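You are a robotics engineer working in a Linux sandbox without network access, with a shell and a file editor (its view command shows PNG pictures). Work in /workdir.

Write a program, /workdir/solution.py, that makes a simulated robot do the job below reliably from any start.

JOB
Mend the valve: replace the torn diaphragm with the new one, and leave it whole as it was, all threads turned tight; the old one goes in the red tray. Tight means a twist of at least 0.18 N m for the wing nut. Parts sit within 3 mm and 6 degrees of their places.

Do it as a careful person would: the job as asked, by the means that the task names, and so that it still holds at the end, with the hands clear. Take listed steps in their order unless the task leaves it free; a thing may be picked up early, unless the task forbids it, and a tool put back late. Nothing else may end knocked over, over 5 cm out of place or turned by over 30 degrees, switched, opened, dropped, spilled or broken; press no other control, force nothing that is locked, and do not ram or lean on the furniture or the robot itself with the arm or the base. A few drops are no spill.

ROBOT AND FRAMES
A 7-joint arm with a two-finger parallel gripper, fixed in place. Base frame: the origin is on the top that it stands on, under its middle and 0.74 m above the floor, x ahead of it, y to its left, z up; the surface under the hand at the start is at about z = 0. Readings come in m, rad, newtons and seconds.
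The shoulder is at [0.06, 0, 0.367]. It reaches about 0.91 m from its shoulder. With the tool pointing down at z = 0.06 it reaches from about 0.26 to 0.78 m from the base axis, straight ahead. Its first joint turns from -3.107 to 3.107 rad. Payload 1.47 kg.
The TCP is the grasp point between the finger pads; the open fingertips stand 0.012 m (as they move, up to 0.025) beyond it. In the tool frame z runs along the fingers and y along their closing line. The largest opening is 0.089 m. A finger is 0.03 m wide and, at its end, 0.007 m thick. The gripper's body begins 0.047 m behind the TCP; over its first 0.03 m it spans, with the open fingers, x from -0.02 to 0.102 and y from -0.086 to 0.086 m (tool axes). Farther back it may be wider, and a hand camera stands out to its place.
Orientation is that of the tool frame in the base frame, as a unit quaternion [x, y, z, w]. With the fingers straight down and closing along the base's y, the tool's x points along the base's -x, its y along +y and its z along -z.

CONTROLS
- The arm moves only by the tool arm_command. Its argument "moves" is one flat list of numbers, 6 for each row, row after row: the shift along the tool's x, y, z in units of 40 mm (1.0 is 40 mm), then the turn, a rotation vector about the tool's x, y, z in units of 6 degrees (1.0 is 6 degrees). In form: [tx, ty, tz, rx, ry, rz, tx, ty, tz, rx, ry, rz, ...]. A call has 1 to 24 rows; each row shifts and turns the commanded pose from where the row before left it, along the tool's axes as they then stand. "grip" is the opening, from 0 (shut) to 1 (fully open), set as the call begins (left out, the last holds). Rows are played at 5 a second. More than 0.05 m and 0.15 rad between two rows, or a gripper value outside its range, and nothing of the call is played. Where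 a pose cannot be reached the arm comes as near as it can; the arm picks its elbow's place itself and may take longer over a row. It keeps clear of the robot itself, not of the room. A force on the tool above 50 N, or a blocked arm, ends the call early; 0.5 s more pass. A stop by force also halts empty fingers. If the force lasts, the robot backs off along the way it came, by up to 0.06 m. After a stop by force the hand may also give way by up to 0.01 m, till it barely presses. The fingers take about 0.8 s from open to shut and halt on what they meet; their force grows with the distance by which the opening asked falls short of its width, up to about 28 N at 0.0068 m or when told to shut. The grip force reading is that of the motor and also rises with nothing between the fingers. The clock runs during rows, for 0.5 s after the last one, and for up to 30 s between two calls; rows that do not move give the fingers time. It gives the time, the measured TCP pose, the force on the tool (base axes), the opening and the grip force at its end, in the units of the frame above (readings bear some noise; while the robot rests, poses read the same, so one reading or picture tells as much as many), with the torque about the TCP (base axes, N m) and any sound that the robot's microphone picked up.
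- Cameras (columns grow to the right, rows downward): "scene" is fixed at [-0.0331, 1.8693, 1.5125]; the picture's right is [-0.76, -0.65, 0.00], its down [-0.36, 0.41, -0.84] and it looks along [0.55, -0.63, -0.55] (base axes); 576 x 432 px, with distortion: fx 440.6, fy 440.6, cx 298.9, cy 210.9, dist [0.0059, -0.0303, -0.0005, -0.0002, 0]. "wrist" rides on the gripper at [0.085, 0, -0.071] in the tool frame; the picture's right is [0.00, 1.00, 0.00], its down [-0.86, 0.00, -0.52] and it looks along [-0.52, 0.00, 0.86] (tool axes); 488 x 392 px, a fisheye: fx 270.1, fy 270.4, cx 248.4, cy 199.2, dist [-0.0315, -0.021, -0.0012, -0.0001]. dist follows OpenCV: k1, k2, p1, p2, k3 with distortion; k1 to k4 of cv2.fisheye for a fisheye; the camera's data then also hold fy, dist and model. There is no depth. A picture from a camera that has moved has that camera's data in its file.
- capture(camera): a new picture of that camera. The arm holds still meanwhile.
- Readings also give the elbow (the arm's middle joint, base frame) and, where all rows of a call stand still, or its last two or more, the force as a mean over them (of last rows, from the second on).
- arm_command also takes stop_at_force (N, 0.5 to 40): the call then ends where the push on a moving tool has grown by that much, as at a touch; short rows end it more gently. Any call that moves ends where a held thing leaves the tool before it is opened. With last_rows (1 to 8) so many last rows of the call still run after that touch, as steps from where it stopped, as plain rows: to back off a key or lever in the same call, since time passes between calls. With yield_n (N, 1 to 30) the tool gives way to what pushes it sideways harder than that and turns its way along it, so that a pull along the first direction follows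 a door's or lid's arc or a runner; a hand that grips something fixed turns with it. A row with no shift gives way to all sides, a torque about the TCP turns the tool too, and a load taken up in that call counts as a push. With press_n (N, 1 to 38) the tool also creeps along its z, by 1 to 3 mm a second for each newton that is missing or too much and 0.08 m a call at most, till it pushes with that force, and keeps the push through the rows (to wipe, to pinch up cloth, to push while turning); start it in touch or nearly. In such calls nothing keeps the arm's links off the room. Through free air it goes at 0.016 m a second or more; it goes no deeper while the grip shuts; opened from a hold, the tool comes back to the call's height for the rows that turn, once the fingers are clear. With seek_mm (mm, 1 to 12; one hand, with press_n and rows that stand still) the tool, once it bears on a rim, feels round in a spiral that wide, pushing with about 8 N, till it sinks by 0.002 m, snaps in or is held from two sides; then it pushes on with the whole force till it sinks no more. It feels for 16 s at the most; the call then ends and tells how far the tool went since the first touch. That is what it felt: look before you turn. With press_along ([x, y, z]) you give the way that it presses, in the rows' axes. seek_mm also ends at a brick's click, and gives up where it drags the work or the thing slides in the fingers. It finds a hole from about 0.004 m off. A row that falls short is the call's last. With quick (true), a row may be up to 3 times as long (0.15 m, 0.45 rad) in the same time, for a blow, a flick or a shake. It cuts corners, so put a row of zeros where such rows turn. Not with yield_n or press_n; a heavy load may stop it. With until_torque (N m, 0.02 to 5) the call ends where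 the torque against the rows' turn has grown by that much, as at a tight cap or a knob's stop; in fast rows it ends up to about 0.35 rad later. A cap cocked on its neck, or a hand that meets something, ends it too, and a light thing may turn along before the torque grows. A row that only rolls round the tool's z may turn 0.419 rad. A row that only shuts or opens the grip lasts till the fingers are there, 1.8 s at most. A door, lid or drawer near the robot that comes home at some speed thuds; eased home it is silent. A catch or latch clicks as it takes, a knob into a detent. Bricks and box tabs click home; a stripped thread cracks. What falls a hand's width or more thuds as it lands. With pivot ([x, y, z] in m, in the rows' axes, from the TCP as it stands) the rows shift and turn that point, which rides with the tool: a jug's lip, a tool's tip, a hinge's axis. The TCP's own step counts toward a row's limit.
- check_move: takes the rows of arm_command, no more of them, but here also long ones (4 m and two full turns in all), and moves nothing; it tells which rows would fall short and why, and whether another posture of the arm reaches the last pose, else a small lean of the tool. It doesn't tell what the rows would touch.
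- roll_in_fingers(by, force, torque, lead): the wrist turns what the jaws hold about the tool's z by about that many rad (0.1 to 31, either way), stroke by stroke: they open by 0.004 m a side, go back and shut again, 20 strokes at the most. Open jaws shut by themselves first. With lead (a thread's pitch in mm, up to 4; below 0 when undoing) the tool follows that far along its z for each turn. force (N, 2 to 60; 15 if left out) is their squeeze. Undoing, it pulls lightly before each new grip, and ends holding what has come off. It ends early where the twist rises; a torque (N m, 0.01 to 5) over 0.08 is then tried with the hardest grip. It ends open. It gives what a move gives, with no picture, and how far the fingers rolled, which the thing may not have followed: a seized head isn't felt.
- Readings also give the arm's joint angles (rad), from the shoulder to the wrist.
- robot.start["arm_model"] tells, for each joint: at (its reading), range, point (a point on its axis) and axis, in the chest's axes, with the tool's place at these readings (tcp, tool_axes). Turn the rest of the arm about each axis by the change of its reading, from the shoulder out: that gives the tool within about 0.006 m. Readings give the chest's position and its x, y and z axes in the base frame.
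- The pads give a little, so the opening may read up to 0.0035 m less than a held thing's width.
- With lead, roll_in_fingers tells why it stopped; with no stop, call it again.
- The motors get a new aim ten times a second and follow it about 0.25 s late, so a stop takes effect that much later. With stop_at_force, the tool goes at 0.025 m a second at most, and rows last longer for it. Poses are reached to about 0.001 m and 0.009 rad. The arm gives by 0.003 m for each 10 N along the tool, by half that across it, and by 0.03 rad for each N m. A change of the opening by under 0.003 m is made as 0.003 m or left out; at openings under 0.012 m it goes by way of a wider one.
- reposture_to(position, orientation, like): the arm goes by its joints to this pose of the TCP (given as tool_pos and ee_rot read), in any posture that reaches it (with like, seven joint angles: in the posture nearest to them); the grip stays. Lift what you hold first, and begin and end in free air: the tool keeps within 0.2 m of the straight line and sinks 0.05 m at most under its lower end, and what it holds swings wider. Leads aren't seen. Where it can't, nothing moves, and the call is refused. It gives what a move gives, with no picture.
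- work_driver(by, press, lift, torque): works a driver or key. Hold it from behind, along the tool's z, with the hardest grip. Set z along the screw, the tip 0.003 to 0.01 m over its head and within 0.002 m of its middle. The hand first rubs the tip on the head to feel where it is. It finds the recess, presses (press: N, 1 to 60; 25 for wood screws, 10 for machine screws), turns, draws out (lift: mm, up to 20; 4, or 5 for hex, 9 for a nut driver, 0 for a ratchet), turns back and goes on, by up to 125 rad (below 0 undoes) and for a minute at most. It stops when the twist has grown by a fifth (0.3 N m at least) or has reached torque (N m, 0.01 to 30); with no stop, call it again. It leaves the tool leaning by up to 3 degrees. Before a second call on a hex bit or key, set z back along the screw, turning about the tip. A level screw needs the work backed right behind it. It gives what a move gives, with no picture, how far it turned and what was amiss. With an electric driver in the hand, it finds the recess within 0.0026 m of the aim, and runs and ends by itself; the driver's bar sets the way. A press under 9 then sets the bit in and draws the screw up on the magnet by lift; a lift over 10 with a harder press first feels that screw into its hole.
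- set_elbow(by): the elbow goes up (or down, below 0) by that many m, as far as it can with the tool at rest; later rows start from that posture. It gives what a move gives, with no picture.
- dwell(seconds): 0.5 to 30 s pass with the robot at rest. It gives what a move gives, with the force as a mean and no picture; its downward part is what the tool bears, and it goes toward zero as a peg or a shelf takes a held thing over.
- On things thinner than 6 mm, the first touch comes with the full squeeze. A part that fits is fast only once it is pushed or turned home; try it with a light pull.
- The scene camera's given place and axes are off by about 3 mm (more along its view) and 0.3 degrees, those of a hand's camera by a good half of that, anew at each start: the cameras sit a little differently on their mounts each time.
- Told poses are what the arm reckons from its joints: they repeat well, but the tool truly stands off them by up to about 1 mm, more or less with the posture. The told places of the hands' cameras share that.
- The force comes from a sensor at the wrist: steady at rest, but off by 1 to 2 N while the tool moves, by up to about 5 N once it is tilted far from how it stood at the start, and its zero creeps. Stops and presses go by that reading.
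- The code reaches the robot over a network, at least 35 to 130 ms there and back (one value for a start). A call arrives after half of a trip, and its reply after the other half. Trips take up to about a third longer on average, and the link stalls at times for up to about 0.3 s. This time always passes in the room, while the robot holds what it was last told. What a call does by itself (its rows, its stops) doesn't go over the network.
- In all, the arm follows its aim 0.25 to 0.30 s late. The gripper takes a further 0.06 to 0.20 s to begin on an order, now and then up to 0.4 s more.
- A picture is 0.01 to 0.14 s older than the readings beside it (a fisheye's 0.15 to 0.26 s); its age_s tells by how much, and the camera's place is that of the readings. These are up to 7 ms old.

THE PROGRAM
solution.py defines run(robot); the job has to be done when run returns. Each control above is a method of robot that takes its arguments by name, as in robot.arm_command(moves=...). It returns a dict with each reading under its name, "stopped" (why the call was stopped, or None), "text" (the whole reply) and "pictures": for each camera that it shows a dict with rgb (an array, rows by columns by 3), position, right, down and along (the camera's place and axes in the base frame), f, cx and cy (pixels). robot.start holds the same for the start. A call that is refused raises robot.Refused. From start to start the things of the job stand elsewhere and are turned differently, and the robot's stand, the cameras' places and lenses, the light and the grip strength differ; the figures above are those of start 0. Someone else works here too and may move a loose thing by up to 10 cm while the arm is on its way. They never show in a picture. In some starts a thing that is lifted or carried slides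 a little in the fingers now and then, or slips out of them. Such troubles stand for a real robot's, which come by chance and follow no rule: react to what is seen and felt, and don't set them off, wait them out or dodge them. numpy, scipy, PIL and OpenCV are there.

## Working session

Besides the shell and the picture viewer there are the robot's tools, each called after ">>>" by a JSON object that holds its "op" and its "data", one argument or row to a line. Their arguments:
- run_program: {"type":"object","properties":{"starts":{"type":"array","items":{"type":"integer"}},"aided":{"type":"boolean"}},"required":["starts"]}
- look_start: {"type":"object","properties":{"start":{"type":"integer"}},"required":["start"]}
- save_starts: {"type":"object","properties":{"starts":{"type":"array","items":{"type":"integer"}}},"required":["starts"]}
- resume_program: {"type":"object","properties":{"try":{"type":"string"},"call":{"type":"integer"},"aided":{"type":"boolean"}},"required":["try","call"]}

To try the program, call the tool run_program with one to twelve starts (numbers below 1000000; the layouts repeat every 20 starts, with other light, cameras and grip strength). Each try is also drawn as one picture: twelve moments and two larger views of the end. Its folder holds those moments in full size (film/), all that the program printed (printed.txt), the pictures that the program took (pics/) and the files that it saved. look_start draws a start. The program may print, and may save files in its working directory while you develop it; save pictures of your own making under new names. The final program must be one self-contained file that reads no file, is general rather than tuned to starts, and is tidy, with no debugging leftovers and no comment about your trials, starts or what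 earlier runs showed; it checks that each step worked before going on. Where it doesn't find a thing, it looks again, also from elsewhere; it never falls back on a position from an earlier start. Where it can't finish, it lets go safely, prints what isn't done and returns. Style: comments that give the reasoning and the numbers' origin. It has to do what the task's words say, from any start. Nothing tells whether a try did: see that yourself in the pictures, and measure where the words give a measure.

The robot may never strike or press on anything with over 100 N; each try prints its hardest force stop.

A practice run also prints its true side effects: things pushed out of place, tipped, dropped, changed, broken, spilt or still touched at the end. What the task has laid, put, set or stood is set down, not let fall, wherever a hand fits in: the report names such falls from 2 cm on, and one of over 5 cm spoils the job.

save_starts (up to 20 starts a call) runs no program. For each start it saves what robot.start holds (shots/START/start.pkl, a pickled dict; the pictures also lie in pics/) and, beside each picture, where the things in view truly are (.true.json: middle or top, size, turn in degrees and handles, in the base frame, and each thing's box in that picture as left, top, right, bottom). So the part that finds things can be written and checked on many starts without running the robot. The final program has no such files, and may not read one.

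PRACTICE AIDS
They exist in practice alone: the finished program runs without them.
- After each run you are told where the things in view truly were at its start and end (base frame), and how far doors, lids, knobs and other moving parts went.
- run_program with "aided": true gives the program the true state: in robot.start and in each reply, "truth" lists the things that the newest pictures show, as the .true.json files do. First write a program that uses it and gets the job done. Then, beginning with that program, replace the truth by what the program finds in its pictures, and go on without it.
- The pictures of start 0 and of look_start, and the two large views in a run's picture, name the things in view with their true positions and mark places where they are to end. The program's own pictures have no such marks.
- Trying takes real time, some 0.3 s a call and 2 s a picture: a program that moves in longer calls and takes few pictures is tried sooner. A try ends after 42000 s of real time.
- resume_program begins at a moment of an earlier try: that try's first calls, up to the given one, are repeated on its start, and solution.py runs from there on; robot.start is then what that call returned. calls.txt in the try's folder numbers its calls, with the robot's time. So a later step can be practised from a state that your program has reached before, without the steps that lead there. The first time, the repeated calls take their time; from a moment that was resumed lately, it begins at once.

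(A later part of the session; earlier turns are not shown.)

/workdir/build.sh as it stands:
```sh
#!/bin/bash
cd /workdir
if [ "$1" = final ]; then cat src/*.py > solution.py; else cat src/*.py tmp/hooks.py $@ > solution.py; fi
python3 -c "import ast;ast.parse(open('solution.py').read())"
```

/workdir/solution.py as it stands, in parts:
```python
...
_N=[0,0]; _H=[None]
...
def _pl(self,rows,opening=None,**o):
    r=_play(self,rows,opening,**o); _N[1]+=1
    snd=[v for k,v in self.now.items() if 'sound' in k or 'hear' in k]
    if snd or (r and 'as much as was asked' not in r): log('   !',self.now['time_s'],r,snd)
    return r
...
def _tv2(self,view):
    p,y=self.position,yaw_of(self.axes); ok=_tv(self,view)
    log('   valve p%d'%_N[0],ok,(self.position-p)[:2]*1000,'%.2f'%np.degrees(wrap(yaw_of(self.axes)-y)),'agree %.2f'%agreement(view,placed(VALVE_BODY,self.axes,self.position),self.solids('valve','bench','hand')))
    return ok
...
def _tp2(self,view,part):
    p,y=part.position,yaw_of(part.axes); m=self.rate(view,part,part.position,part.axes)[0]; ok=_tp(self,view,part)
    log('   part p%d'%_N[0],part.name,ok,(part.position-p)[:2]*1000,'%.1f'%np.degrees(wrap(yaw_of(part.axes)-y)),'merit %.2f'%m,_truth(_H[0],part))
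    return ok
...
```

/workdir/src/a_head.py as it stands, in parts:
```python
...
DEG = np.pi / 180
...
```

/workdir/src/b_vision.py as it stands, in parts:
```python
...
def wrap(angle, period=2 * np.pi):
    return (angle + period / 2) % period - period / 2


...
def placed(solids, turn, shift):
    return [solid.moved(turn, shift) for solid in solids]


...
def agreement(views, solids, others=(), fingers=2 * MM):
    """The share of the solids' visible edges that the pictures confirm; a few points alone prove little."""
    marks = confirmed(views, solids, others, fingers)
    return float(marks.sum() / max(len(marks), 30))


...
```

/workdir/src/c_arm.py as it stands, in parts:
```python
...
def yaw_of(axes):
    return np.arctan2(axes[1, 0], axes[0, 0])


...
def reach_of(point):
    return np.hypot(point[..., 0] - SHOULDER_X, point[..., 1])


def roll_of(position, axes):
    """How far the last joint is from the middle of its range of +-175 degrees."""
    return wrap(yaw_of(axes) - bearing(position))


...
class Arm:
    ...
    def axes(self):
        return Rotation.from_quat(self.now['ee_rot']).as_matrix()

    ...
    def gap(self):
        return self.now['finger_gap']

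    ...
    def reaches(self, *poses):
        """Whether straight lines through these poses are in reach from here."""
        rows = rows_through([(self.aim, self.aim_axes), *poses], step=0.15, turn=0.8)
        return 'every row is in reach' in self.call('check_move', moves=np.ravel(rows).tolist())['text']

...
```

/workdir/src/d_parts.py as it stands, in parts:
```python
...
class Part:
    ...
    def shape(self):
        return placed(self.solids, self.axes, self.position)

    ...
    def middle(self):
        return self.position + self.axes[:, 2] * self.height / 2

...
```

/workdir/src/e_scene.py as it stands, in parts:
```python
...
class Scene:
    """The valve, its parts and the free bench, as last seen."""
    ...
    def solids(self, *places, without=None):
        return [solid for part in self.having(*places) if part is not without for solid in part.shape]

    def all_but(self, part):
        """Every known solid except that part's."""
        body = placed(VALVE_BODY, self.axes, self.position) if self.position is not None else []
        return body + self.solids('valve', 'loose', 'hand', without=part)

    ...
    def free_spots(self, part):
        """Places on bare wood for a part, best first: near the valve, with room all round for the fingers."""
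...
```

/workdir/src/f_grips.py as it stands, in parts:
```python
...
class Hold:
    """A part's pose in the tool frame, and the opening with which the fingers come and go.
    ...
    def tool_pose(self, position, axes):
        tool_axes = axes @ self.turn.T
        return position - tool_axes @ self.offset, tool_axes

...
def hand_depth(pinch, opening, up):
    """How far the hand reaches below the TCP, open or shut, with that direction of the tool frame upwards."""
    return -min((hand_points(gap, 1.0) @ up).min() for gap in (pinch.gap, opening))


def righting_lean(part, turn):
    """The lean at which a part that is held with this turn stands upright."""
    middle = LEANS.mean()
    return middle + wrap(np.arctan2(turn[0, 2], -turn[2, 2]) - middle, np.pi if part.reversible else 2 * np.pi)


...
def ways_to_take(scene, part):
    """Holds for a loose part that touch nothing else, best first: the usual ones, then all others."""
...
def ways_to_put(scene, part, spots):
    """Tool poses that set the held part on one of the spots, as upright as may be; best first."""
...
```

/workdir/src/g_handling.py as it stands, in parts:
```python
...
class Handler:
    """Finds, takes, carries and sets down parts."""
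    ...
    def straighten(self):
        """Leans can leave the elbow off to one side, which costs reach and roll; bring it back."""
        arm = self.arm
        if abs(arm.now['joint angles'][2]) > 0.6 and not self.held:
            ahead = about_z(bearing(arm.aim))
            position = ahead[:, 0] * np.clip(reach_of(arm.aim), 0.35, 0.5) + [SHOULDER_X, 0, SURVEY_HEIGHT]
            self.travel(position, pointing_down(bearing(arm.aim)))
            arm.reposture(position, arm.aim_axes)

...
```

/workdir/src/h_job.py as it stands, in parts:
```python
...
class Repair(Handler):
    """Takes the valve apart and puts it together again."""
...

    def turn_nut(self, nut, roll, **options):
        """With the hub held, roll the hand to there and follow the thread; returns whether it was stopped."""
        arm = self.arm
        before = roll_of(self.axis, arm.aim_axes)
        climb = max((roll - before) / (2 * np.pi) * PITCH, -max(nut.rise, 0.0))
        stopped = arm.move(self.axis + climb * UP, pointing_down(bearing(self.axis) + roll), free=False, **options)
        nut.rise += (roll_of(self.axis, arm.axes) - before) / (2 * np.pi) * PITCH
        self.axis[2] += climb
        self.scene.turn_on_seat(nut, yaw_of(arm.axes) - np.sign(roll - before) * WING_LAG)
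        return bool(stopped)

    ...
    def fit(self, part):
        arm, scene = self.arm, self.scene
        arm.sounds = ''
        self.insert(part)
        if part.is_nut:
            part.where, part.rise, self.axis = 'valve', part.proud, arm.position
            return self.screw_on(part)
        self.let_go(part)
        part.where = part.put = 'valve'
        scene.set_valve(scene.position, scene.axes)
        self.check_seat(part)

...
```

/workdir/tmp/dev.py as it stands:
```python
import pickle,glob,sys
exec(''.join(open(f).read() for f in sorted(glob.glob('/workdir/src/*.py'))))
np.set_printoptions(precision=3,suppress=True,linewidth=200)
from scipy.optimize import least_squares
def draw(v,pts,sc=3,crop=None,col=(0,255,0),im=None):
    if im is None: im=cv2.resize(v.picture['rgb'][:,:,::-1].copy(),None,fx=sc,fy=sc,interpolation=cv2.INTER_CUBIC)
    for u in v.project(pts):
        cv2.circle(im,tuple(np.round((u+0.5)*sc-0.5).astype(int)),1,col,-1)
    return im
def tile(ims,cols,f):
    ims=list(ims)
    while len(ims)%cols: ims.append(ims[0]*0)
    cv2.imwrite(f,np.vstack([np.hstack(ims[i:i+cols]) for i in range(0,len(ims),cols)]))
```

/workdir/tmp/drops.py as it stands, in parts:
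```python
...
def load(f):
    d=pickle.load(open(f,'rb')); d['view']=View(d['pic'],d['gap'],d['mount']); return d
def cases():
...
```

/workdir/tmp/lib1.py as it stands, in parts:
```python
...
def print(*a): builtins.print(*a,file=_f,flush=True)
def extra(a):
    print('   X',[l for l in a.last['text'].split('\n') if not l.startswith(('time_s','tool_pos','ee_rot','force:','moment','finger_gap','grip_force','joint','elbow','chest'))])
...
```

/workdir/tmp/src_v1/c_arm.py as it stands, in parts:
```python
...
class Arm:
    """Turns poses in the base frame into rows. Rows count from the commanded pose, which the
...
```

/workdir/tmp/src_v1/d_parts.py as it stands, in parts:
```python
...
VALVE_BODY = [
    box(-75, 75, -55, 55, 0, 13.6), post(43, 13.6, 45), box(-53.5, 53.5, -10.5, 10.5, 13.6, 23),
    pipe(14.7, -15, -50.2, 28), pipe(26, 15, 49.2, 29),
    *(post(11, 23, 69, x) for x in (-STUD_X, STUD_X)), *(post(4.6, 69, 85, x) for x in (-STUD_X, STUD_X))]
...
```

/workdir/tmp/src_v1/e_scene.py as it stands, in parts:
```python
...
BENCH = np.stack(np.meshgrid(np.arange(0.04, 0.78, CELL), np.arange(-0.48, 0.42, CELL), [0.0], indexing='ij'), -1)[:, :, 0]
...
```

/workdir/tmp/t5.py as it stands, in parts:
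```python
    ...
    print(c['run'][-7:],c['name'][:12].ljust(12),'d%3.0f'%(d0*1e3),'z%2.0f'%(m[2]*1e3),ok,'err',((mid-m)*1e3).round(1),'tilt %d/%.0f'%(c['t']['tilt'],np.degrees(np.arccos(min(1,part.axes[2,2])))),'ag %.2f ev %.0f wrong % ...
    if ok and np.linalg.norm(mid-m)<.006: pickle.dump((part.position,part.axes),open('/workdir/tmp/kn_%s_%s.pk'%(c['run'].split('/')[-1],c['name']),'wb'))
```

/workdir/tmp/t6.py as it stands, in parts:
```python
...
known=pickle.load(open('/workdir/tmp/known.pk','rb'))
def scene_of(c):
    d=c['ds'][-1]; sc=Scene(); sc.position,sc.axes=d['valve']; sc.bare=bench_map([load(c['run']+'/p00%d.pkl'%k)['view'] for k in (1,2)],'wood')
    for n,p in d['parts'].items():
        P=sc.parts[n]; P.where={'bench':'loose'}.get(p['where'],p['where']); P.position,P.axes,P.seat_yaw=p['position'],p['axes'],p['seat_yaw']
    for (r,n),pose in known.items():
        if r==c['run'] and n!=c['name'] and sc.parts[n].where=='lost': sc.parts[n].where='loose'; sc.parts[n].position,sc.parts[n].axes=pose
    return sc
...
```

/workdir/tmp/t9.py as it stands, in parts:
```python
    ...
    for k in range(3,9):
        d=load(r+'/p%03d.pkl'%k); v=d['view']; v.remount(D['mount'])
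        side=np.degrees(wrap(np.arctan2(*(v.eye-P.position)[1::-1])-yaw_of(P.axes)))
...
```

```bash
cd /workdir && ls runs | tail -20; cat tmp/drops.py tmp/t6.py tmp/t8.py tmp/crops.py tmp/x_drop.py; python3 -c "
import pickle,glob
f=sorted(glob.glob('runs/020_start0/p0*.pkl'))[10]
d=pickle.load(open(f,'rb'))
for t in d['truth']: print(t)
"
```

```text
015_start14
015_start16
015_start3
015_start7
016_start14
016_start7
017_start3
018_start0
018_start1
018_start13
018_start2
018_start4
018_start7
019_start13
020_start0
020_start13
020_start16
020_start3
020_start5
020_start9
exec(open('/workdir/tmp/dev.py').read())
import re
TN={'cap':'coil cap','coil':'solenoid coil','bracket':'clamp bracket','bonnet':'valve bonnet'}
def load(f):
    d=pickle.load(open(f,'rb')); d['view']=View(d['pic'],d['gap'],d['mount']); return d
def cases():
    out=[]
    for r in sorted(glob.glob('/workdir/runs/020_*')):
        seen=set(); first=None
        for l in open(r+'/log.txt'):
            m=re.match(r'DROP p(\d+) (.*) at',l)
            if not m or m[1] in seen: continue
            seen.add(m[1]); n=int(m[1]); name=m[2]
            ds=[load(f'{r}/p{k:03d}.pkl') for k in (n-2,n-1,n)]
            nm=TN.get(name,'wing nut' if 'nut' in name else name)
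            ts=[t for t in ds[-1]['truth'] if nm in t['name'] and not('nut' in nm and t['centre'][2]>.07)]
            if name=='second wing nut': ts=sorted(ts,key=lambda t:-np.linalg.norm(np.array(t['centre'])-first))
            if name=='first wing nut': first=np.array(ts[0]['centre'])
            if ts[0]['centre'][2]>0: out.append(dict(run=r,n=n,name=name,ds=ds,t=ts[0]))
    return out
def crop(v,m,half,S=250,shape=None,txt=''):
    dist=np.linalg.norm(m-v.eye); u=v.project(m); r=half*MM/dist*270
    M=np.array([[S/2/r,0,S/2-u[0]*S/2/r],[0,S/2/r,S/2-u[1]*S/2/r]])
    im=cv2.warpAffine((255*(v.picture['rgb'][:,:,::-1]/255.)**0.75).astype(np.uint8),M,(S,S),flags=cv2.INTER_CUBIC)
    if shape is not None:
        for q in v.project(v.edges(shape,spacing=1.5*MM)[0]): cv2.circle(im,tuple(np.round(M@[*q,1]).astype(int)),1,(0,255,0),-1)
    cv2.putText(im,txt,(2,12),0,.4,(255,255,255)); return im
exec(open('/workdir/tmp/drops.py').read())
known=pickle.load(open('/workdir/tmp/known.pk','rb'))
def scene_of(c):
    d=c['ds'][-1]; sc=Scene(); sc.position,sc.axes=d['valve']; sc.bare=bench_map([load(c['run']+'/p00%d.pkl'%k)['view'] for k in (1,2)],'wood')
    for n,p in d['parts'].items():
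        P=sc.parts[n]; P.where={'bench':'loose'}.get(p['where'],p['where']); P.position,P.axes,P.seat_yaw=p['position'],p['axes'],p['seat_yaw']
    for (r,n),pose in known.items():
        if r==c['run'] and n!=c['name'] and sc.parts[n].where=='lost': sc.parts[n].where='loose'; sc.parts[n].position,sc.parts[n].axes=pose
    return sc
if __name__=='__main__':
  ims=[]
  for c in cases():
    if (c['run'].split('start')[1],c['name'][:5]) not in [('13','first'),('16','first'),('5','secon'),('9','secon'),('16','plung')]: continue
    sc=scene_of(c); part=sc.parts[c['name']]; views=[x['view'] for x in c['ds']]; m=np.array(c['t']['centre'])
    heights,att=sc.heights(part),part.attitudes(part.rests)
    guesses=[part.resting(at_height(mi,l),a) for mi in tiles_round(part.position,0.12) for l in sc.levels_at(heights,mi) for a in att]
    P=[p for p in likely_poses(views,part.solids,guesses,sc.all_but(part),400) if sc.possible(part,*p,sc.all_but(part))]
    ranks=[i for i,(p,a) in enumerate(P) if np.linalg.norm(p+a[:,2]*part.height/2-m)<.005]
    print(c['run'][-7:],c['name'],len(guesses),ranks[:8],[round(sc.rate(views,part,*P[i],np.eye(6)[[0,1,2,5]])[0]) for i in ranks[:8]])
    ims+=[crop(v,m,40,260) for v in views]
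    if 'plung' in c['name']:
        sc.search_part(views,part,tiles_round(part.position,0.12)); ims+=[crop(v,part.middle,40,260,part.shape) for v in views]
  tile(ims,6,'tmp/a.png')
exec(open('/workdir/tmp/drops.py').read())
def scene_from(d):
    sc=Scene(); sc.position,sc.axes=d['valve']
    for n,p in d['parts'].items():
        P=sc.parts[n]; P.where={'bench':'loose'}.get(p['where'],p['where']); P.position,P.axes,P.seat_yaw=p['position'],p['axes'],p['seat_yaw']
        if P.position is None: P.where='lost'
    return sc
if __name__=='__main__':
  for r in ['018_start0','018_start13']:
    for l in open(f'runs/{r}/log.txt'):
        m=re.search(r'c\d+ (.*): (left|at grip) .* p(\d+) (true.*)',l)
        if not m: continue
        d=load(f'runs/{r}/p{int(m[3]):03d}.pkl'); sc=scene_from(d); P=sc.parts[m[1]]; v=d['view']
        ok=sc.track_valve(v) if m[2]=='left' else None
        p0,a0=P.position,P.axes
        e,p,a=sc.rate([v],P,p0,a0); o=sc.all_but(P)
        n=len(confirmed([v],placed(P.solids,a,p),o))
        up=[round(sc.rate([v],P,p0+h*MM*UP,a0,np.eye(6)[[5]])[0]) for h in (0,2,4)]
        print(r[4:],m[1],m[2],ok,'ev %.0f n %d agree %.2f'%(e,n,agreement([v],placed(P.solids,a,p),o)),((p-p0)*1000)[:2].round(1),'yaw %.1f'%np.degrees(wrap(yaw_of(a)-yaw_of(a0))),up,m[4])
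exec(open('/workdir/tmp/dev.py').read())
name=sys.argv[1]; runs=sys.argv[2].split(','); half=float(sys.argv[3]); n=int(sys.argv[4]); overlay=len(sys.argv)>5
c=[]
for r in runs:
    for f in sorted(glob.glob(f'/workdir/runs/{r}/p*.pkl')):
        d=pickle.load(open(f,'rb')); v=View(d['pic'],d['gap'],d['mount'])
        for k,p in d['parts'].items():
            if name in k and p['position'] is not None and p['where'] in('bench','valve'):
                P=make_parts()[k]; m=p['position']+UP*P.height/2
                if p['where']=='valve' and 'nut' not in k and k not in('coil',): continue
                if v.shows(np.array([m]),6*MM)[0]: c.append((np.linalg.norm(m-v.eye),v,m,placed(P.solids,p['axes'],p['position']),f))
c.sort(key=lambda x:x[0]); ims=[]
for dist,v,m,shape,f in c[::max(1,min(len(c)//n,2))][:n]:
    u=v.project(m); r=half*MM/dist*270; S=300
    M=np.array([[S/2/r,0,S/2-u[0]*S/2/r],[0,S/2/r,S/2-u[1]*S/2/r]])
    im=cv2.warpAffine((255*(v.picture['rgb'][:,:,::-1]/255.)**0.7).astype(np.uint8),M,(S,S),flags=cv2.INTER_CUBIC)
    if overlay:
        for q in v.project(v.edges(shape,spacing=MM)[0]): cv2.circle(im,tuple(np.round(M@[*q,1]).astype(int)),1,(0,255,0),-1)
    cv2.putText(im,f[-16:-4],(2,12),0,.4,(255,255,255)); ims.append(im)
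tile(ims,5,'/workdir/tmp/a.png')
def _run(robot):
    job=Handler(robot); job.survey(); arm=job.arm; sc=job.scene
    rng=np.random.default_rng(int(abs(sc.position[0])*1e5))
    pickle.dump(dict(bare=sc.bare),open('bare.pk','wb'))
    for name in ['cap', 'coil', 'first wing nut', 'second wing nut', 'bracket', 'bonnet', 'plunger','torn diaphragm']:
        part=sc.parts[name]
        try:
            job.take_from_valve(part)
            if 'nut' in name: job.unscrew(part)
            job.lift_off(part)
        except Trouble as e:
            log('TROUBLE',e); arm.rest(4,0.06); part.where='lost'; job.go(at_height(arm.position,0.2)); continue
        job.go(at_height(arm.aim,max(arm.aim[2],sc.top+6*MM+part.grip)))
        spot=part.spot if part.spot is not None else sc.position+[-0.1,-0.1,0]
        way=at_height(spot-arm.aim,0); d=rng.uniform(0.0,0.13)
        job.go(arm.aim+unit(way)*d*0.5,step=20*MM)
        n=max(1,int(d*0.5/0.02)); 
        row=[*(arm.aim_axes.T@unit(way)*0.02/ROW_SHIFT),0,0,0]
        if n>1: arm.play([row]*(n-1))
        arm.play([row]*3,part.width+8*MM); arm.resync(); part.where='lost'
        here=at_height(arm.position,0); part.position=here
        arm.rest(8)
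        job.go(at_height(arm.aim,0.2),opening=FULL_OPENING)
        for roll in (0,100,-100):
            job.look_down_on(here,0.19,bearing(here)+roll*DEG)
        nm=_TN.get(part.name,'wing nut' if 'nut' in part.name else part.name)
        for t in arm.now['truth']:
            if nm in t['name']:
                log('DROP p%d'%_N[0],name,'at',(here-sc.position)@sc.axes*1000,'->',(np.array(t['centre'])-sc.position)@sc.axes*1000,'moved %.0f'%(np.linalg.norm((t['centre']-here)[:2])*1000),'tilt',t['tilt'],t['size'],t['foot_top_z'])
{'name': 'fill valve body', 'centre': [0.546, -0.027, 0.043], 'size': [0.15, 0.11, 0.085], 'yaw': 138.0, 'tilt': 0, 'foot_top_z': [0.0, 0.085]}
{'name': 'new diaphragm', 'centre': [0.331, -0.037, 0.013], 'size': [0.026, 0.026, 0.018], 'yaw': 180.0, 'tilt': 0, 'foot_top_z': [0.004, 0.022]}
{'name': 'valve bonnet', 'centre': [0.546, -0.027, 0.079], 'size': [0.042, 0.042, 0.068], 'yaw': 138.0, 'tilt': 0, 'foot_top_z': [0.045, 0.113]}
{'name': 'clamp bracket', 'centre': [0.546, -0.027, 0.072], 'size': [0.11, 0.034, 0.006], 'yaw': 138.0, 'tilt': 0, 'foot_top_z': [0.069, 0.075]}
{'name': 'solenoid coil', 'centre': [0.549, -0.024, 0.09], 'size': [0.034, 0.044, 0.03], 'yaw': 138.0, 'tilt': 0, 'foot_top_z': [0.075, 0.105]}
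{'name': 'wing nut', 'centre': [0.578, -0.056, 0.083], 'size': [0.028, 0.012, 0.016], 'yaw': 138.0, 'tilt': 0, 'foot_top_z': [0.075, 0.091]}
{'name': 'wing nut', 'centre': [0.514, 0.001, 0.083], 'size': [0.028, 0.012, 0.016], 'yaw': 138.0, 'tilt': 0, 'foot_top_z': [0.075, 0.091]}
{'name': 'coil cap', 'centre': [0.579, 0.076, 0.006], 'size': [0.024, 0.024, 0.012], 'yaw': 139.0, 'tilt': 180, 'foot_top_z': [0.0, 0.012]}
{'name': 'scrap', 'top': [0.29, -0.215, 0.004], 'size': [0.134, 0.114], 'yaw': 180.0}
{'name': 'white spares tray', 'centre': [0.331, -0.037, 0.006], 'size': [0.11, 0.1, 0.012], 'yaw': 180.0, 'tilt': 0, 'foot_top_z': [0.0, 0.012]}
{'name': 'dishwasher sump', 'centre': [0.56, 0.06, -0.157], 'size': [0.27, 0.205, 0.055], 'yaw': 0.0, 'tilt': 0, 'foot_top_z': [-0.185, -0.13]}
```

```bash
cd /workdir && cat > tmp/hooks.py <<'EOF'


# ---- dev hooks
import pickle, builtins, traceback, time as _time, functools
_f=open('log.txt','w')
np.set_printoptions(precision=1,suppress=True,linewidth=250)
_D=[0]; _N=[0,0]; _H=[None]
def log(*a): builtins.print(' '*_D[0]+' '.join(str(x) for x in a),file=_f,flush=True)
def print(*a): builtins.print(*a); log('PRINT',*a)
def _state(h):
    sc=h.scene
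    return dict(valve=(sc.position,sc.axes),mount=h.arm.mount.copy(),
        parts={n:dict(where=p.where,position=p.position,axes=p.axes,hold=None if p.hold is None else dict(offset=p.hold.offset,turn=p.hold.turn,opening=p.hold.opening,usual=p.hold.usual,pinch=p.pinches.index(p.hold.pinch)),
                      seat_yaw=p.seat_yaw,spot=p.spot,rise=p.rise,put=p.put,fastened=p.fastened) for n,p in sc.parts.items()},
        bare=np.packbits(sc.bare),red=np.packbits(sc.red),aim=(h.arm.aim.copy(),h.arm.aim_axes.copy()),idle=(h.idle_force,h.idle_twist),call=_N[1])
_call=Arm.call
def _cl(self,control,**a):
    _N[1]+=1
    r=_call(self,control,**a)
    st=r.get('stopped')
    if r.get('heard') or (st and 'as much as was asked' not in st): log('! c%d'%_N[1],r.get('time_s'),st,r.get('heard') or '')
    if control=='check_move' and 'every row is in reach' not in r['text']: log('  unreachable:',r['text'][:160].replace('\n',' '))
    return r
Arm.call=_cl
_look=Arm.look
def _lk(self):
    v=_look(self); _N[0]+=1
    pickle.dump(dict(pic=v.picture,gap=v.gap,truth=self.now.get('truth'),where=[f.name for f in traceback.extract_stack()[-9:-1]],**_state(_H[0])),open('p%03d.pkl'%_N[0],'wb'))
    return v
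Arm.look=_lk
_init=Handler.__init__
def _in(self,robot): _init(self,robot); _H[0]=self
Handler.__init__=_in
_TN={'cap':'coil cap','coil':'solenoid coil','bracket':'clamp bracket','bonnet':'valve bonnet'}
def _truth(part):
    nm=_TN.get(part.name,'wing nut' if 'nut' in part.name else part.name)
    ts=[t for t in _H[0].arm.now.get('truth') or [] if nm in t['name']]
    if not ts or part.position is None: return ''
    c=part.position+part.axes@[0.005*(part.name=='coil'),0,part.height/2]
    t=min(ts,key=lambda t:np.linalg.norm(np.array(t['centre'])-c))
    return 'TRUE-est %s tilt %s/%.0f yaw %.0f'%((np.array(t['centre'])-c)*1000,t['tilt'],np.degrees(np.arccos(np.clip(part.axes[2,2],-1,1))),np.degrees(wrap(t['yaw']*DEG-yaw_of(part.axes)-np.pi/2*(part.name=='coil'))))
def _now():
    a=_H[0].arm; l=a.now
    return 'p %s yaw %.0f lean %.0f F %s Mz %.2f gap %.1f'%(a.position*1000,np.degrees(yaw_of(a.axes)),np.degrees(np.arcsin(a.axes[2,0])),np.array(l['force']),l['moment'][2],l['finger_gap']*1000)
def _trace(cls,name,deep=True,extra=None):
    fn=getattr(cls,name)
    @functools.wraps(fn)
    def w(self,*a,**k):
        part=next((x for x in a if isinstance(x,Part)),None); t0=_time.process_time()
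        head='%s(%s)'%(name,', '.join([part.name+':'+part.where]*1+[x for x in a if isinstance(x,str)]) if part else '')
        if deep: log('%.0fs c%d >'%(_H[0].arm.now['time_s'],_N[1]),head); _D[0]+=1
        try: r=fn(self,*a,**k)
        except Trouble as e:
            _D[0]-=deep; log('c%d X'%_N[1],head,e,'|',_now(),'q',np.array(_H[0].arm.now['joint angles'])); raise
        _D[0]-=deep; cpu=_time.process_time()-t0
        if not deep: log('c%d p%d'%(_N[1],_N[0]),head,'->',r if isinstance(r,(bool,np.bool_)) else '',extra(self,part,a) if extra else _now(),'cpu %.1f'%cpu if cpu>3 else '')
        return r
    setattr(cls,name,w)
def _pp(self,part,a): return 'at %s tilt %.0f %s'%(part.position*1000,np.degrees(np.arccos(np.clip(part.axes[2,2],-1,1))),_truth(part)) if part.position is not None else ''
for n in 'survey find_valve find_part pick_up set_down discard straighten'.split()[:-1]: _trace(Handler,n)
for n in 'take_from_valve fit screw_on press_home get_clear withdraw'.split(): _trace(Repair,n)
for n in 'approach close_on lift let_go'.split(): _trace(Handler,n,False)
for n in 'insert unscrew tighten'.split(): _trace(Repair,n,False)
_trace(Repair,'turn_nut',False,lambda s,p,a:'rise %.2f '%(p.rise*1000)+_now())
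_trace(Repair,'check_seat',False,lambda s,p,a:p.where+' '+_truth(p))
_trace(Arm,'press',False); _trace(Arm,'reposture',False)
_trace(Scene,'search_part',False,_pp)
_adv=Repair.advance
def _ad(self,part,goal):
    pickle.dump(_state(self),open('s%04d.pkl'%_N[1],'wb')); return _adv(self,part,goal)
Repair.advance=_ad
_tv=Scene.track_valve
def _tv2(self,view):
    p,y=self.position,yaw_of(self.axes); ok=_tv(self,view)
    log('valve p%d'%_N[0],ok,(self.position-p)[:2]*1000,'%.2f'%np.degrees(wrap(yaw_of(self.axes)-y)),'agree %.2f'%agreement([view],placed(VALVE_BODY,self.axes,self.position),self.solids('valve','loose','hand')))
    return ok
Scene.track_valve=_tv2
_tp=Scene.track_part
def _tp2(self,view,part):
    p,y=part.position,yaw_of(part.axes); ok=_tp(self,view,part)
    log('part p%d'%_N[0],part.name,ok,(part.position-p)[:2]*1000,'%.1f'%np.degrees(wrap(yaw_of(part.axes)-y)),'agree %.2f'%agreement([view],part.shape,self.all_but(part)),_truth(part))
    return ok
Scene.track_part=_tp2
_ap=Handler.approach
def _ap2(self,part,hold):
    if not hold.usual: log('hold pinch',part.pinches.index(hold.pinch),'offset',hold.offset*1000,'opening %.0f'%(hold.opening*1000),'righting %.0f'%np.degrees(righting_lean(part,hold.turn)))
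    return _ap(self,part,hold)
Handler.approach=_ap2
def _restore(job,s):
    sc=job.scene; sc.position,sc.axes=s['valve']; job.arm.mount[:]=s['mount']; job.arm.aim,job.arm.aim_axes=s['aim']; job.idle_force,job.idle_twist=s['idle']
    sc.bare,sc.red=(np.unpackbits(s[k])[:len(CELLS)].reshape(BENCH.shape[:2]).astype(bool) for k in('bare','red'))
    for n,d in s['parts'].items():
        p=sc.parts[n]
        for k in 'where position axes seat_yaw spot rise put fastened'.split(): setattr(p,k,d[k])
        h=d['hold']; p.hold=h and Hold(p.pinches[h['pinch']],h['offset'],h['turn'],h['opening'],h['usual'])
_run=run
def run(robot):
    t0=_time.process_time()
    try: _run(robot); log('END cpu %.0f'%(_time.process_time()-t0))
    except Exception: log(traceback.format_exc()); builtins.print('FAILED',traceback.format_exc()[-600:])
EOF
cat > tmp/t10.py <<'EOF'
exec(open('/workdir/tmp/t6.py').read().split("if __name__")[0])
import time
for c in cases():
    if (c['run'],c['name']) not in known: 
        f='/workdir/tmp/kn_%s_%s.pk'%(c['run'].split('/')[-1],c['name'])
        import os
        if not os.path.exists(f): continue
        pose=pickle.load(open(f,'rb'))
    else: pose=known[c['run'],c['name']]
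    sc=scene_of(c); part=sc.parts[c['name']]; part.lay(*pose)
    for p in sc.parts.values():
        if p.position is None: p.where='lost'
    t=time.time(); hs=list(islice(ways_to_take(sc,part),60)); t=time.time()-t
    s='%s %-16s tilt %3.0f z %.0f n %d t %.1f'%(c['run'][-7:],c['name'],np.degrees(np.arccos(np.clip(part.axes[2,2],-1,1))),part.middle[2]*1000,len(hs),t)
    if hs:
        h=hs[0]; pos,ax=h.tool_pose(part.position,part.axes)
        s+=' usual %d pinch %d lean %.0f right %.0f open %.0f tipz %.1f off %s'%(h.usual,part.pinches.index(h.pinch),np.degrees(np.arcsin(ax[2,0])),np.degrees(righting_lean(part,h.turn)),h.opening*1000,1000*(pos[2]-hand_depth(h.pinch,h.opening,ax[2])),(h.offset*1000).round(0))
        part.hold=h; part.where='hand'
        t=time.time(); w=next(ways_to_put(sc,part,sc.free_spots(part)),None); t=time.time()-t
        if w: s+=' | put lean %.0f roll %.0f r %.2f t %.1f'%(np.degrees(np.arcsin(w[2][2,0])),np.degrees(roll_of(*w[1:])),reach_of(w[0]),t)
        else: s+=' | NO PUT'
    print(s,flush=True)
EOF
./build.sh && python3 tmp/t10.py
```

```text
_start0 cap              tilt 180 z 6 n 60 t 0.7 usual 0 pinch 0 lean 0 right 180 open 44 tipz 1.0 off [-4.  0. 15.] | put lean 65 roll -31 r 0.44 t 0.2
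_start0 first wing nut   tilt 121 z 5 n 2 t 0.1 usual 0 pinch 1 lean 0 right 121 open 48 tipz 0.6 off [-16.  -0.  17.] | put lean 65 roll -31 r 0.44 t 0.2
_start0 second wing nut  tilt  90 z 6 n 0 t 0.1
_start0 bonnet           tilt   0 z 34 n 60 t 1.7 usual 1 pinch 0 lean 0 right -0 open 37 tipz 42.0 off [ 0.  0. 67.] | put lean -0 roll 0 r 0.38 t 0.2
_start0 plunger          tilt  90 z 19 n 6 t 0.3 usual 0 pinch 0 lean 0 right 90 open 28 tipz 15.6 off [-1. -0. 22.] | put lean 65 roll -46 r 0.42 t 0.1
_start0 torn diaphragm   tilt 110 z 25 n 0 t 0.2
start13 cap              tilt   0 z 6 n 60 t 0.6 usual 1 pinch 0 lean 0 right -0 open 46 tipz 1.5 off [ 0.  0. 27.] | put lean -0 roll 0 r 0.43 t 0.3
start13 second wing nut  tilt  80 z 20 n 0 t 0.1
start13 bracket          tilt   0 z 3 n 8 t 0.1 usual 0 pinch 0 lean 0 right -0 open 54 tipz 1.0 off [-12.  -0.  26.] | put lean -0 roll 0 r 0.49 t 0.3
start13 bonnet           tilt 101 z 16 n 60 t 0.8 usual 0 pinch 0 lean -28 right 73 open 35 tipz 6.8 off [-40.   0.  36.] | put lean 65 roll 0 r 0.53 t 0.2
start13 plunger          tilt   0 z 29 n 60 t 1.0 usual 0 pinch 0 lean 10 right 10 open 28 tipz 30.4 off [ 1. -0. 44.] | put lean 10 roll 0 r 0.56 t 0.2
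start13 torn diaphragm   tilt 110 z 25 n 0 t 0.2
start16 cap              tilt 180 z 6 n 60 t 0.6 usual 0 pinch 0 lean 0 right 180 open 44 tipz 1.0 off [-4. -0. 15.] | put lean 65 roll -31 r 0.44 t 0.2
start16 coil             tilt   0 z 15 n 60 t 0.8 usual 1 pinch 0 lean 0 right -0 open 56 tipz 18.5 off [ 0.  0. 43.] | put lean -0 roll 0 r 0.44 t 0.3
start16 second wing nut  tilt   0 z 8 n 44 t 0.2 usual 1 pinch 0 lean 0 right -0 open 36 tipz 2.0 off [ 0.  0. 27.] | put lean -0 roll 0 r 0.43 t 0.3
start16 bracket          tilt   0 z 3 n 12 t 0.1 usual 1 pinch 0 lean 0 right -0 open 56 tipz 1.3 off [ 0.  0. 26.] | put lean -0 roll 0 r 0.46 t 0.3
start16 torn diaphragm   tilt 110 z 9 n 9 t 0.2 usual 0 pinch 0 lean 0 right 110 open 35 tipz 2.4 off [-24.  -0.  15.] | put lean 65 roll -46 r 0.44 t 0.2
_start3 cap              tilt 180 z 5 n 60 t 0.7 usual 0 pinch 0 lean -0 right 180 open 44 tipz 0.5 off [-6. -0. 15.] | put lean 65 roll -31 r 0.45 t 0.2
_start3 coil             tilt   0 z 15 n 60 t 0.8 usual 1 pinch 0 lean 0 right -0 open 56 tipz 18.5 off [ 0.  0. 43.] | put lean -0 roll 0 r 0.44 t 0.3
_start3 first wing nut   tilt  90 z 5 n 28 t 0.1 usual 0 pinch 1 lean 0 right 90 open 48 tipz 1.5 off [-16.  -0.  21.] | put lean 65 roll -122 r 0.44 t 0.2
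_start3 second wing nut  tilt 121 z 5 n 4 t 0.1 usual 0 pinch 1 lean 0 right 121 open 48 tipz 1.3 off [-16.   0.  17.] | put lean 65 roll -92 r 0.48 t 0.2
_start3 bracket          tilt   0 z 3 n 0 t 0.1
_start3 plunger          tilt  90 z 3 n 0 t 0.2
_start3 torn diaphragm   tilt   0 z 24 n 60 t 0.7 usual 1 pinch 0 lean 0 right -0 open 37 tipz 22.7 off [ 0.  0. 33.] | put lean -0 roll 0 r 0.53 t 0.2
_start5 cap              tilt   0 z 6 n 60 t 0.7 usual 1 pinch 0 lean 0 right -0 open 46 tipz 1.5 off [ 0.  0. 27.] | put lean -0 roll 0 r 0.44 t 0.3
_start5 coil             tilt  90 z 16 n 60 t 0.2 usual 0 pinch 1 lean -28 right 62 open 54 tipz 8.9 off [-14.   0.  32.] | put lean 62 roll -32 r 0.44 t 0.2
_start5 first wing nut   tilt  90 z 20 n 0 t 0.1
_start5 bracket          tilt   0 z 3 n 0 t 0.1
_start5 bonnet           tilt 107 z 16 n 60 t 0.4 usual 0 pinch 0 lean -35 right 72 open 35 tipz 3.2 off [-44.  -0.  38.] | put lean 65 roll -47 r 0.36 t 0.2
_start5 plunger          tilt  90 z 10 n 10 t 0.3 usual 0 pinch 0 lean 0 right 90 open 28 tipz 8.1 off [-16.  -0.  24.] | put lean 65 roll 108 r 0.44 t 0.2
_start5 torn diaphragm   tilt 110 z 9 n 8 t 0.2 usual 0 pinch 0 lean -10 right 100 open 35 tipz 0.5 off [-22.   0.  19.] | put lean 65 roll -62 r 0.43 t 0.2
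_start9 coil             tilt   0 z 15 n 60 t 0.8 usual 1 pinch 0 lean 0 right -0 open 56 tipz 18.5 off [ 0.  0. 43.] | put lean -0 roll 0 r 0.44 t 0.3
_start9 first wing nut   tilt   0 z 23 n 0 t 0.2
_start9 second wing nut  tilt 121 z 5 n 2 t 0.1 usual 0 pinch 1 lean 0 right 121 open 48 tipz 1.4 off [-16.   0.  17.] | put lean 65 roll 31 r 0.44 t 0.2
_start9 bracket          tilt   0 z 3 n 0 t 0.1
_start9 bonnet           tilt   0 z 34 n 60 t 1.9 usual 1 pinch 0 lean 0 right -0 open 37 tipz 42.0 off [ 0.  0. 67.] | put lean -0 roll 0 r 0.44 t 0.3
_start9 plunger          tilt  90 z 7 n 0 t 0.4
_start9 torn diaphragm   tilt 110 z 11 n 10 t 0.3 usual 0 pinch 0 lean -10 right 100 open 35 tipz 2.2 off [-22.  -0.  19.] | put lean 65 roll 31 r 0.44 t 0.2
```

>>> {"op": "run_program", "data": {
  "starts": [0,1],
  "aided": true
}}

```text
start 0: the program ran to its end; ended at 730 s after 371 calls; force stops 0; side effects: none; picture: runs/021_start0/film.png
truly, at the start (base frame, m): fill valve body middle [0.546, -0.027, 0.043], turned 138.0 degrees; new diaphragm middle [0.331, -0.037, 0.013], turned 180.0 degrees; valve bonnet middle [0.546, -0.027, 0.079], turned 138.0 degrees; clamp bracket middle [0.546, -0.027, 0.072], turned 138.0 degrees; solenoid coil middle [0.549, -0.024, 0.09], turned 138.0 degrees; wing nut middle [0.578, -0.056, 0.083], turned 138.0 degrees; wing nut middle [0.514, 0.001, 0.083], turned 138.0 degrees; coil cap middle [0.546, -0.027, 0.112], turned 138.0 degrees; scrap top [0.29, -0.215, 0.004], turned 180.0 degrees; white spares tray middle [0.331, -0.037, 0.006], turned 180.0 degrees
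truly, at the end (base frame, m): fill valve body middle [0.546, -0.027, 0.043], turned 138.0 degrees; valve bonnet middle [0.546, -0.028, 0.079], turned 143.0 degrees; clamp bracket middle [0.475, 0.147, 0.003], turned -160.0 degrees; solenoid coil middle [0.613, 0.178, 0.015], turned 108.0 degrees; wing nut middle [0.42, 0.056, 0.008], turned -144.0 degrees; wing nut middle [0.359, 0.183, 0.008], turned -167.0 degrees; coil cap middle [0.548, 0.237, 0.006], turned 116.0 degrees; scrap top [0.29, -0.214, 0.004], turned -180.0 degrees; white spares tray middle [0.331, -0.037, 0.006], turned 180.0 degrees; dishwasher sump middle [0.56, 0.06, -0.157], turned 0.0 degrees; red tray middle [0.29, -0.214, 0.013], turned -180.0 degrees
Setback: the bracket has slipped out of the fingers.
FAILED r=fn(self,*a,**k)
           ~~^^^^^^^^^^^^^
  File "solution.py", line 1400, in find_part
    if scene.search_part(views, part, near) or scene.search_part(views, part, tiles_round(station, 0.11)):
       ~~~~~~~~~~~~~~~~~^^^^^^^^^^^^^^^^^^^
  File "solution.py", line 1912, in w
    try: r=fn(self,*a,**k)
           ~~^^^^^^^^^^^^^
  File "solution.py", line 955, in search_part
    if rests is None and min(level_distance(middle, seat) for middle in middles) < 2 * TILE:
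                         ~~~^^^^^^^^^^^^^^^^^^^^^^^^^^^^^^^^^^^^^^^^^^^^^^^^^^^^
ValueError: min() iterable argument is empty

start 1: the program ran to its end; ended at 1324 s after 651 calls; force stops 0; side effects: none; picture: runs/021_start1/film.png
truly, at the start (base frame, m): fill valve body middle [0.393, -0.123, 0.043], turned -175.0 degrees; new diaphragm middle [0.219, -0.113, 0.013], turned -150.0 degrees; valve bonnet middle [0.393, -0.123, 0.079], turned -175.0 degrees; clamp bracket middle [0.393, -0.123, 0.072], turned -175.0 degrees; solenoid coil middle [0.393, -0.118, 0.09], turned -175.0 degrees; wing nut middle [0.436, -0.119, 0.083], turned -175.0 degrees; wing nut middle [0.351, -0.127, 0.083], turned -175.0 degrees; coil cap middle [0.393, -0.123, 0.112], turned -175.0 degrees; scrap top [0.19, -0.315, 0.004], turned 180.0 degrees; white spares tray middle [0.219, -0.113, 0.006], turned -150.0 degrees
truly, at the end (base frame, m): fill valve body middle [0.392, -0.122, 0.043], turned -175.0 degrees; valve bonnet middle [0.392, -0.122, 0.079], turned -169.0 degrees; clamp bracket middle [0.392, -0.123, 0.072], turned -176.0 degrees; solenoid coil middle [0.392, -0.117, 0.09], turned -175.0 degrees; wing nut middle [0.435, -0.119, 0.083], turned -145.0 degrees; wing nut middle [0.349, -0.126, 0.083], turned -167.0 degrees; coil cap middle [0.392, -0.122, 0.112], turned -170.0 degrees; torn diaphragm middle [0.226, -0.286, 0.013], turned -150.0 degrees; scrap top [0.19, -0.315, 0.004], turned 180.0 degrees; red tray middle [0.19, -0.315, 0.013], turned 180.0 degrees; valve leaflet middle [0.442, -0.533, 0.133], turned -179.0 degrees; white spares tray middle [0.218, -0.113, 0.006], turned -150.0 degrees
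Setback: the coil has slipped out of the fingers.
The valve is mended.
```

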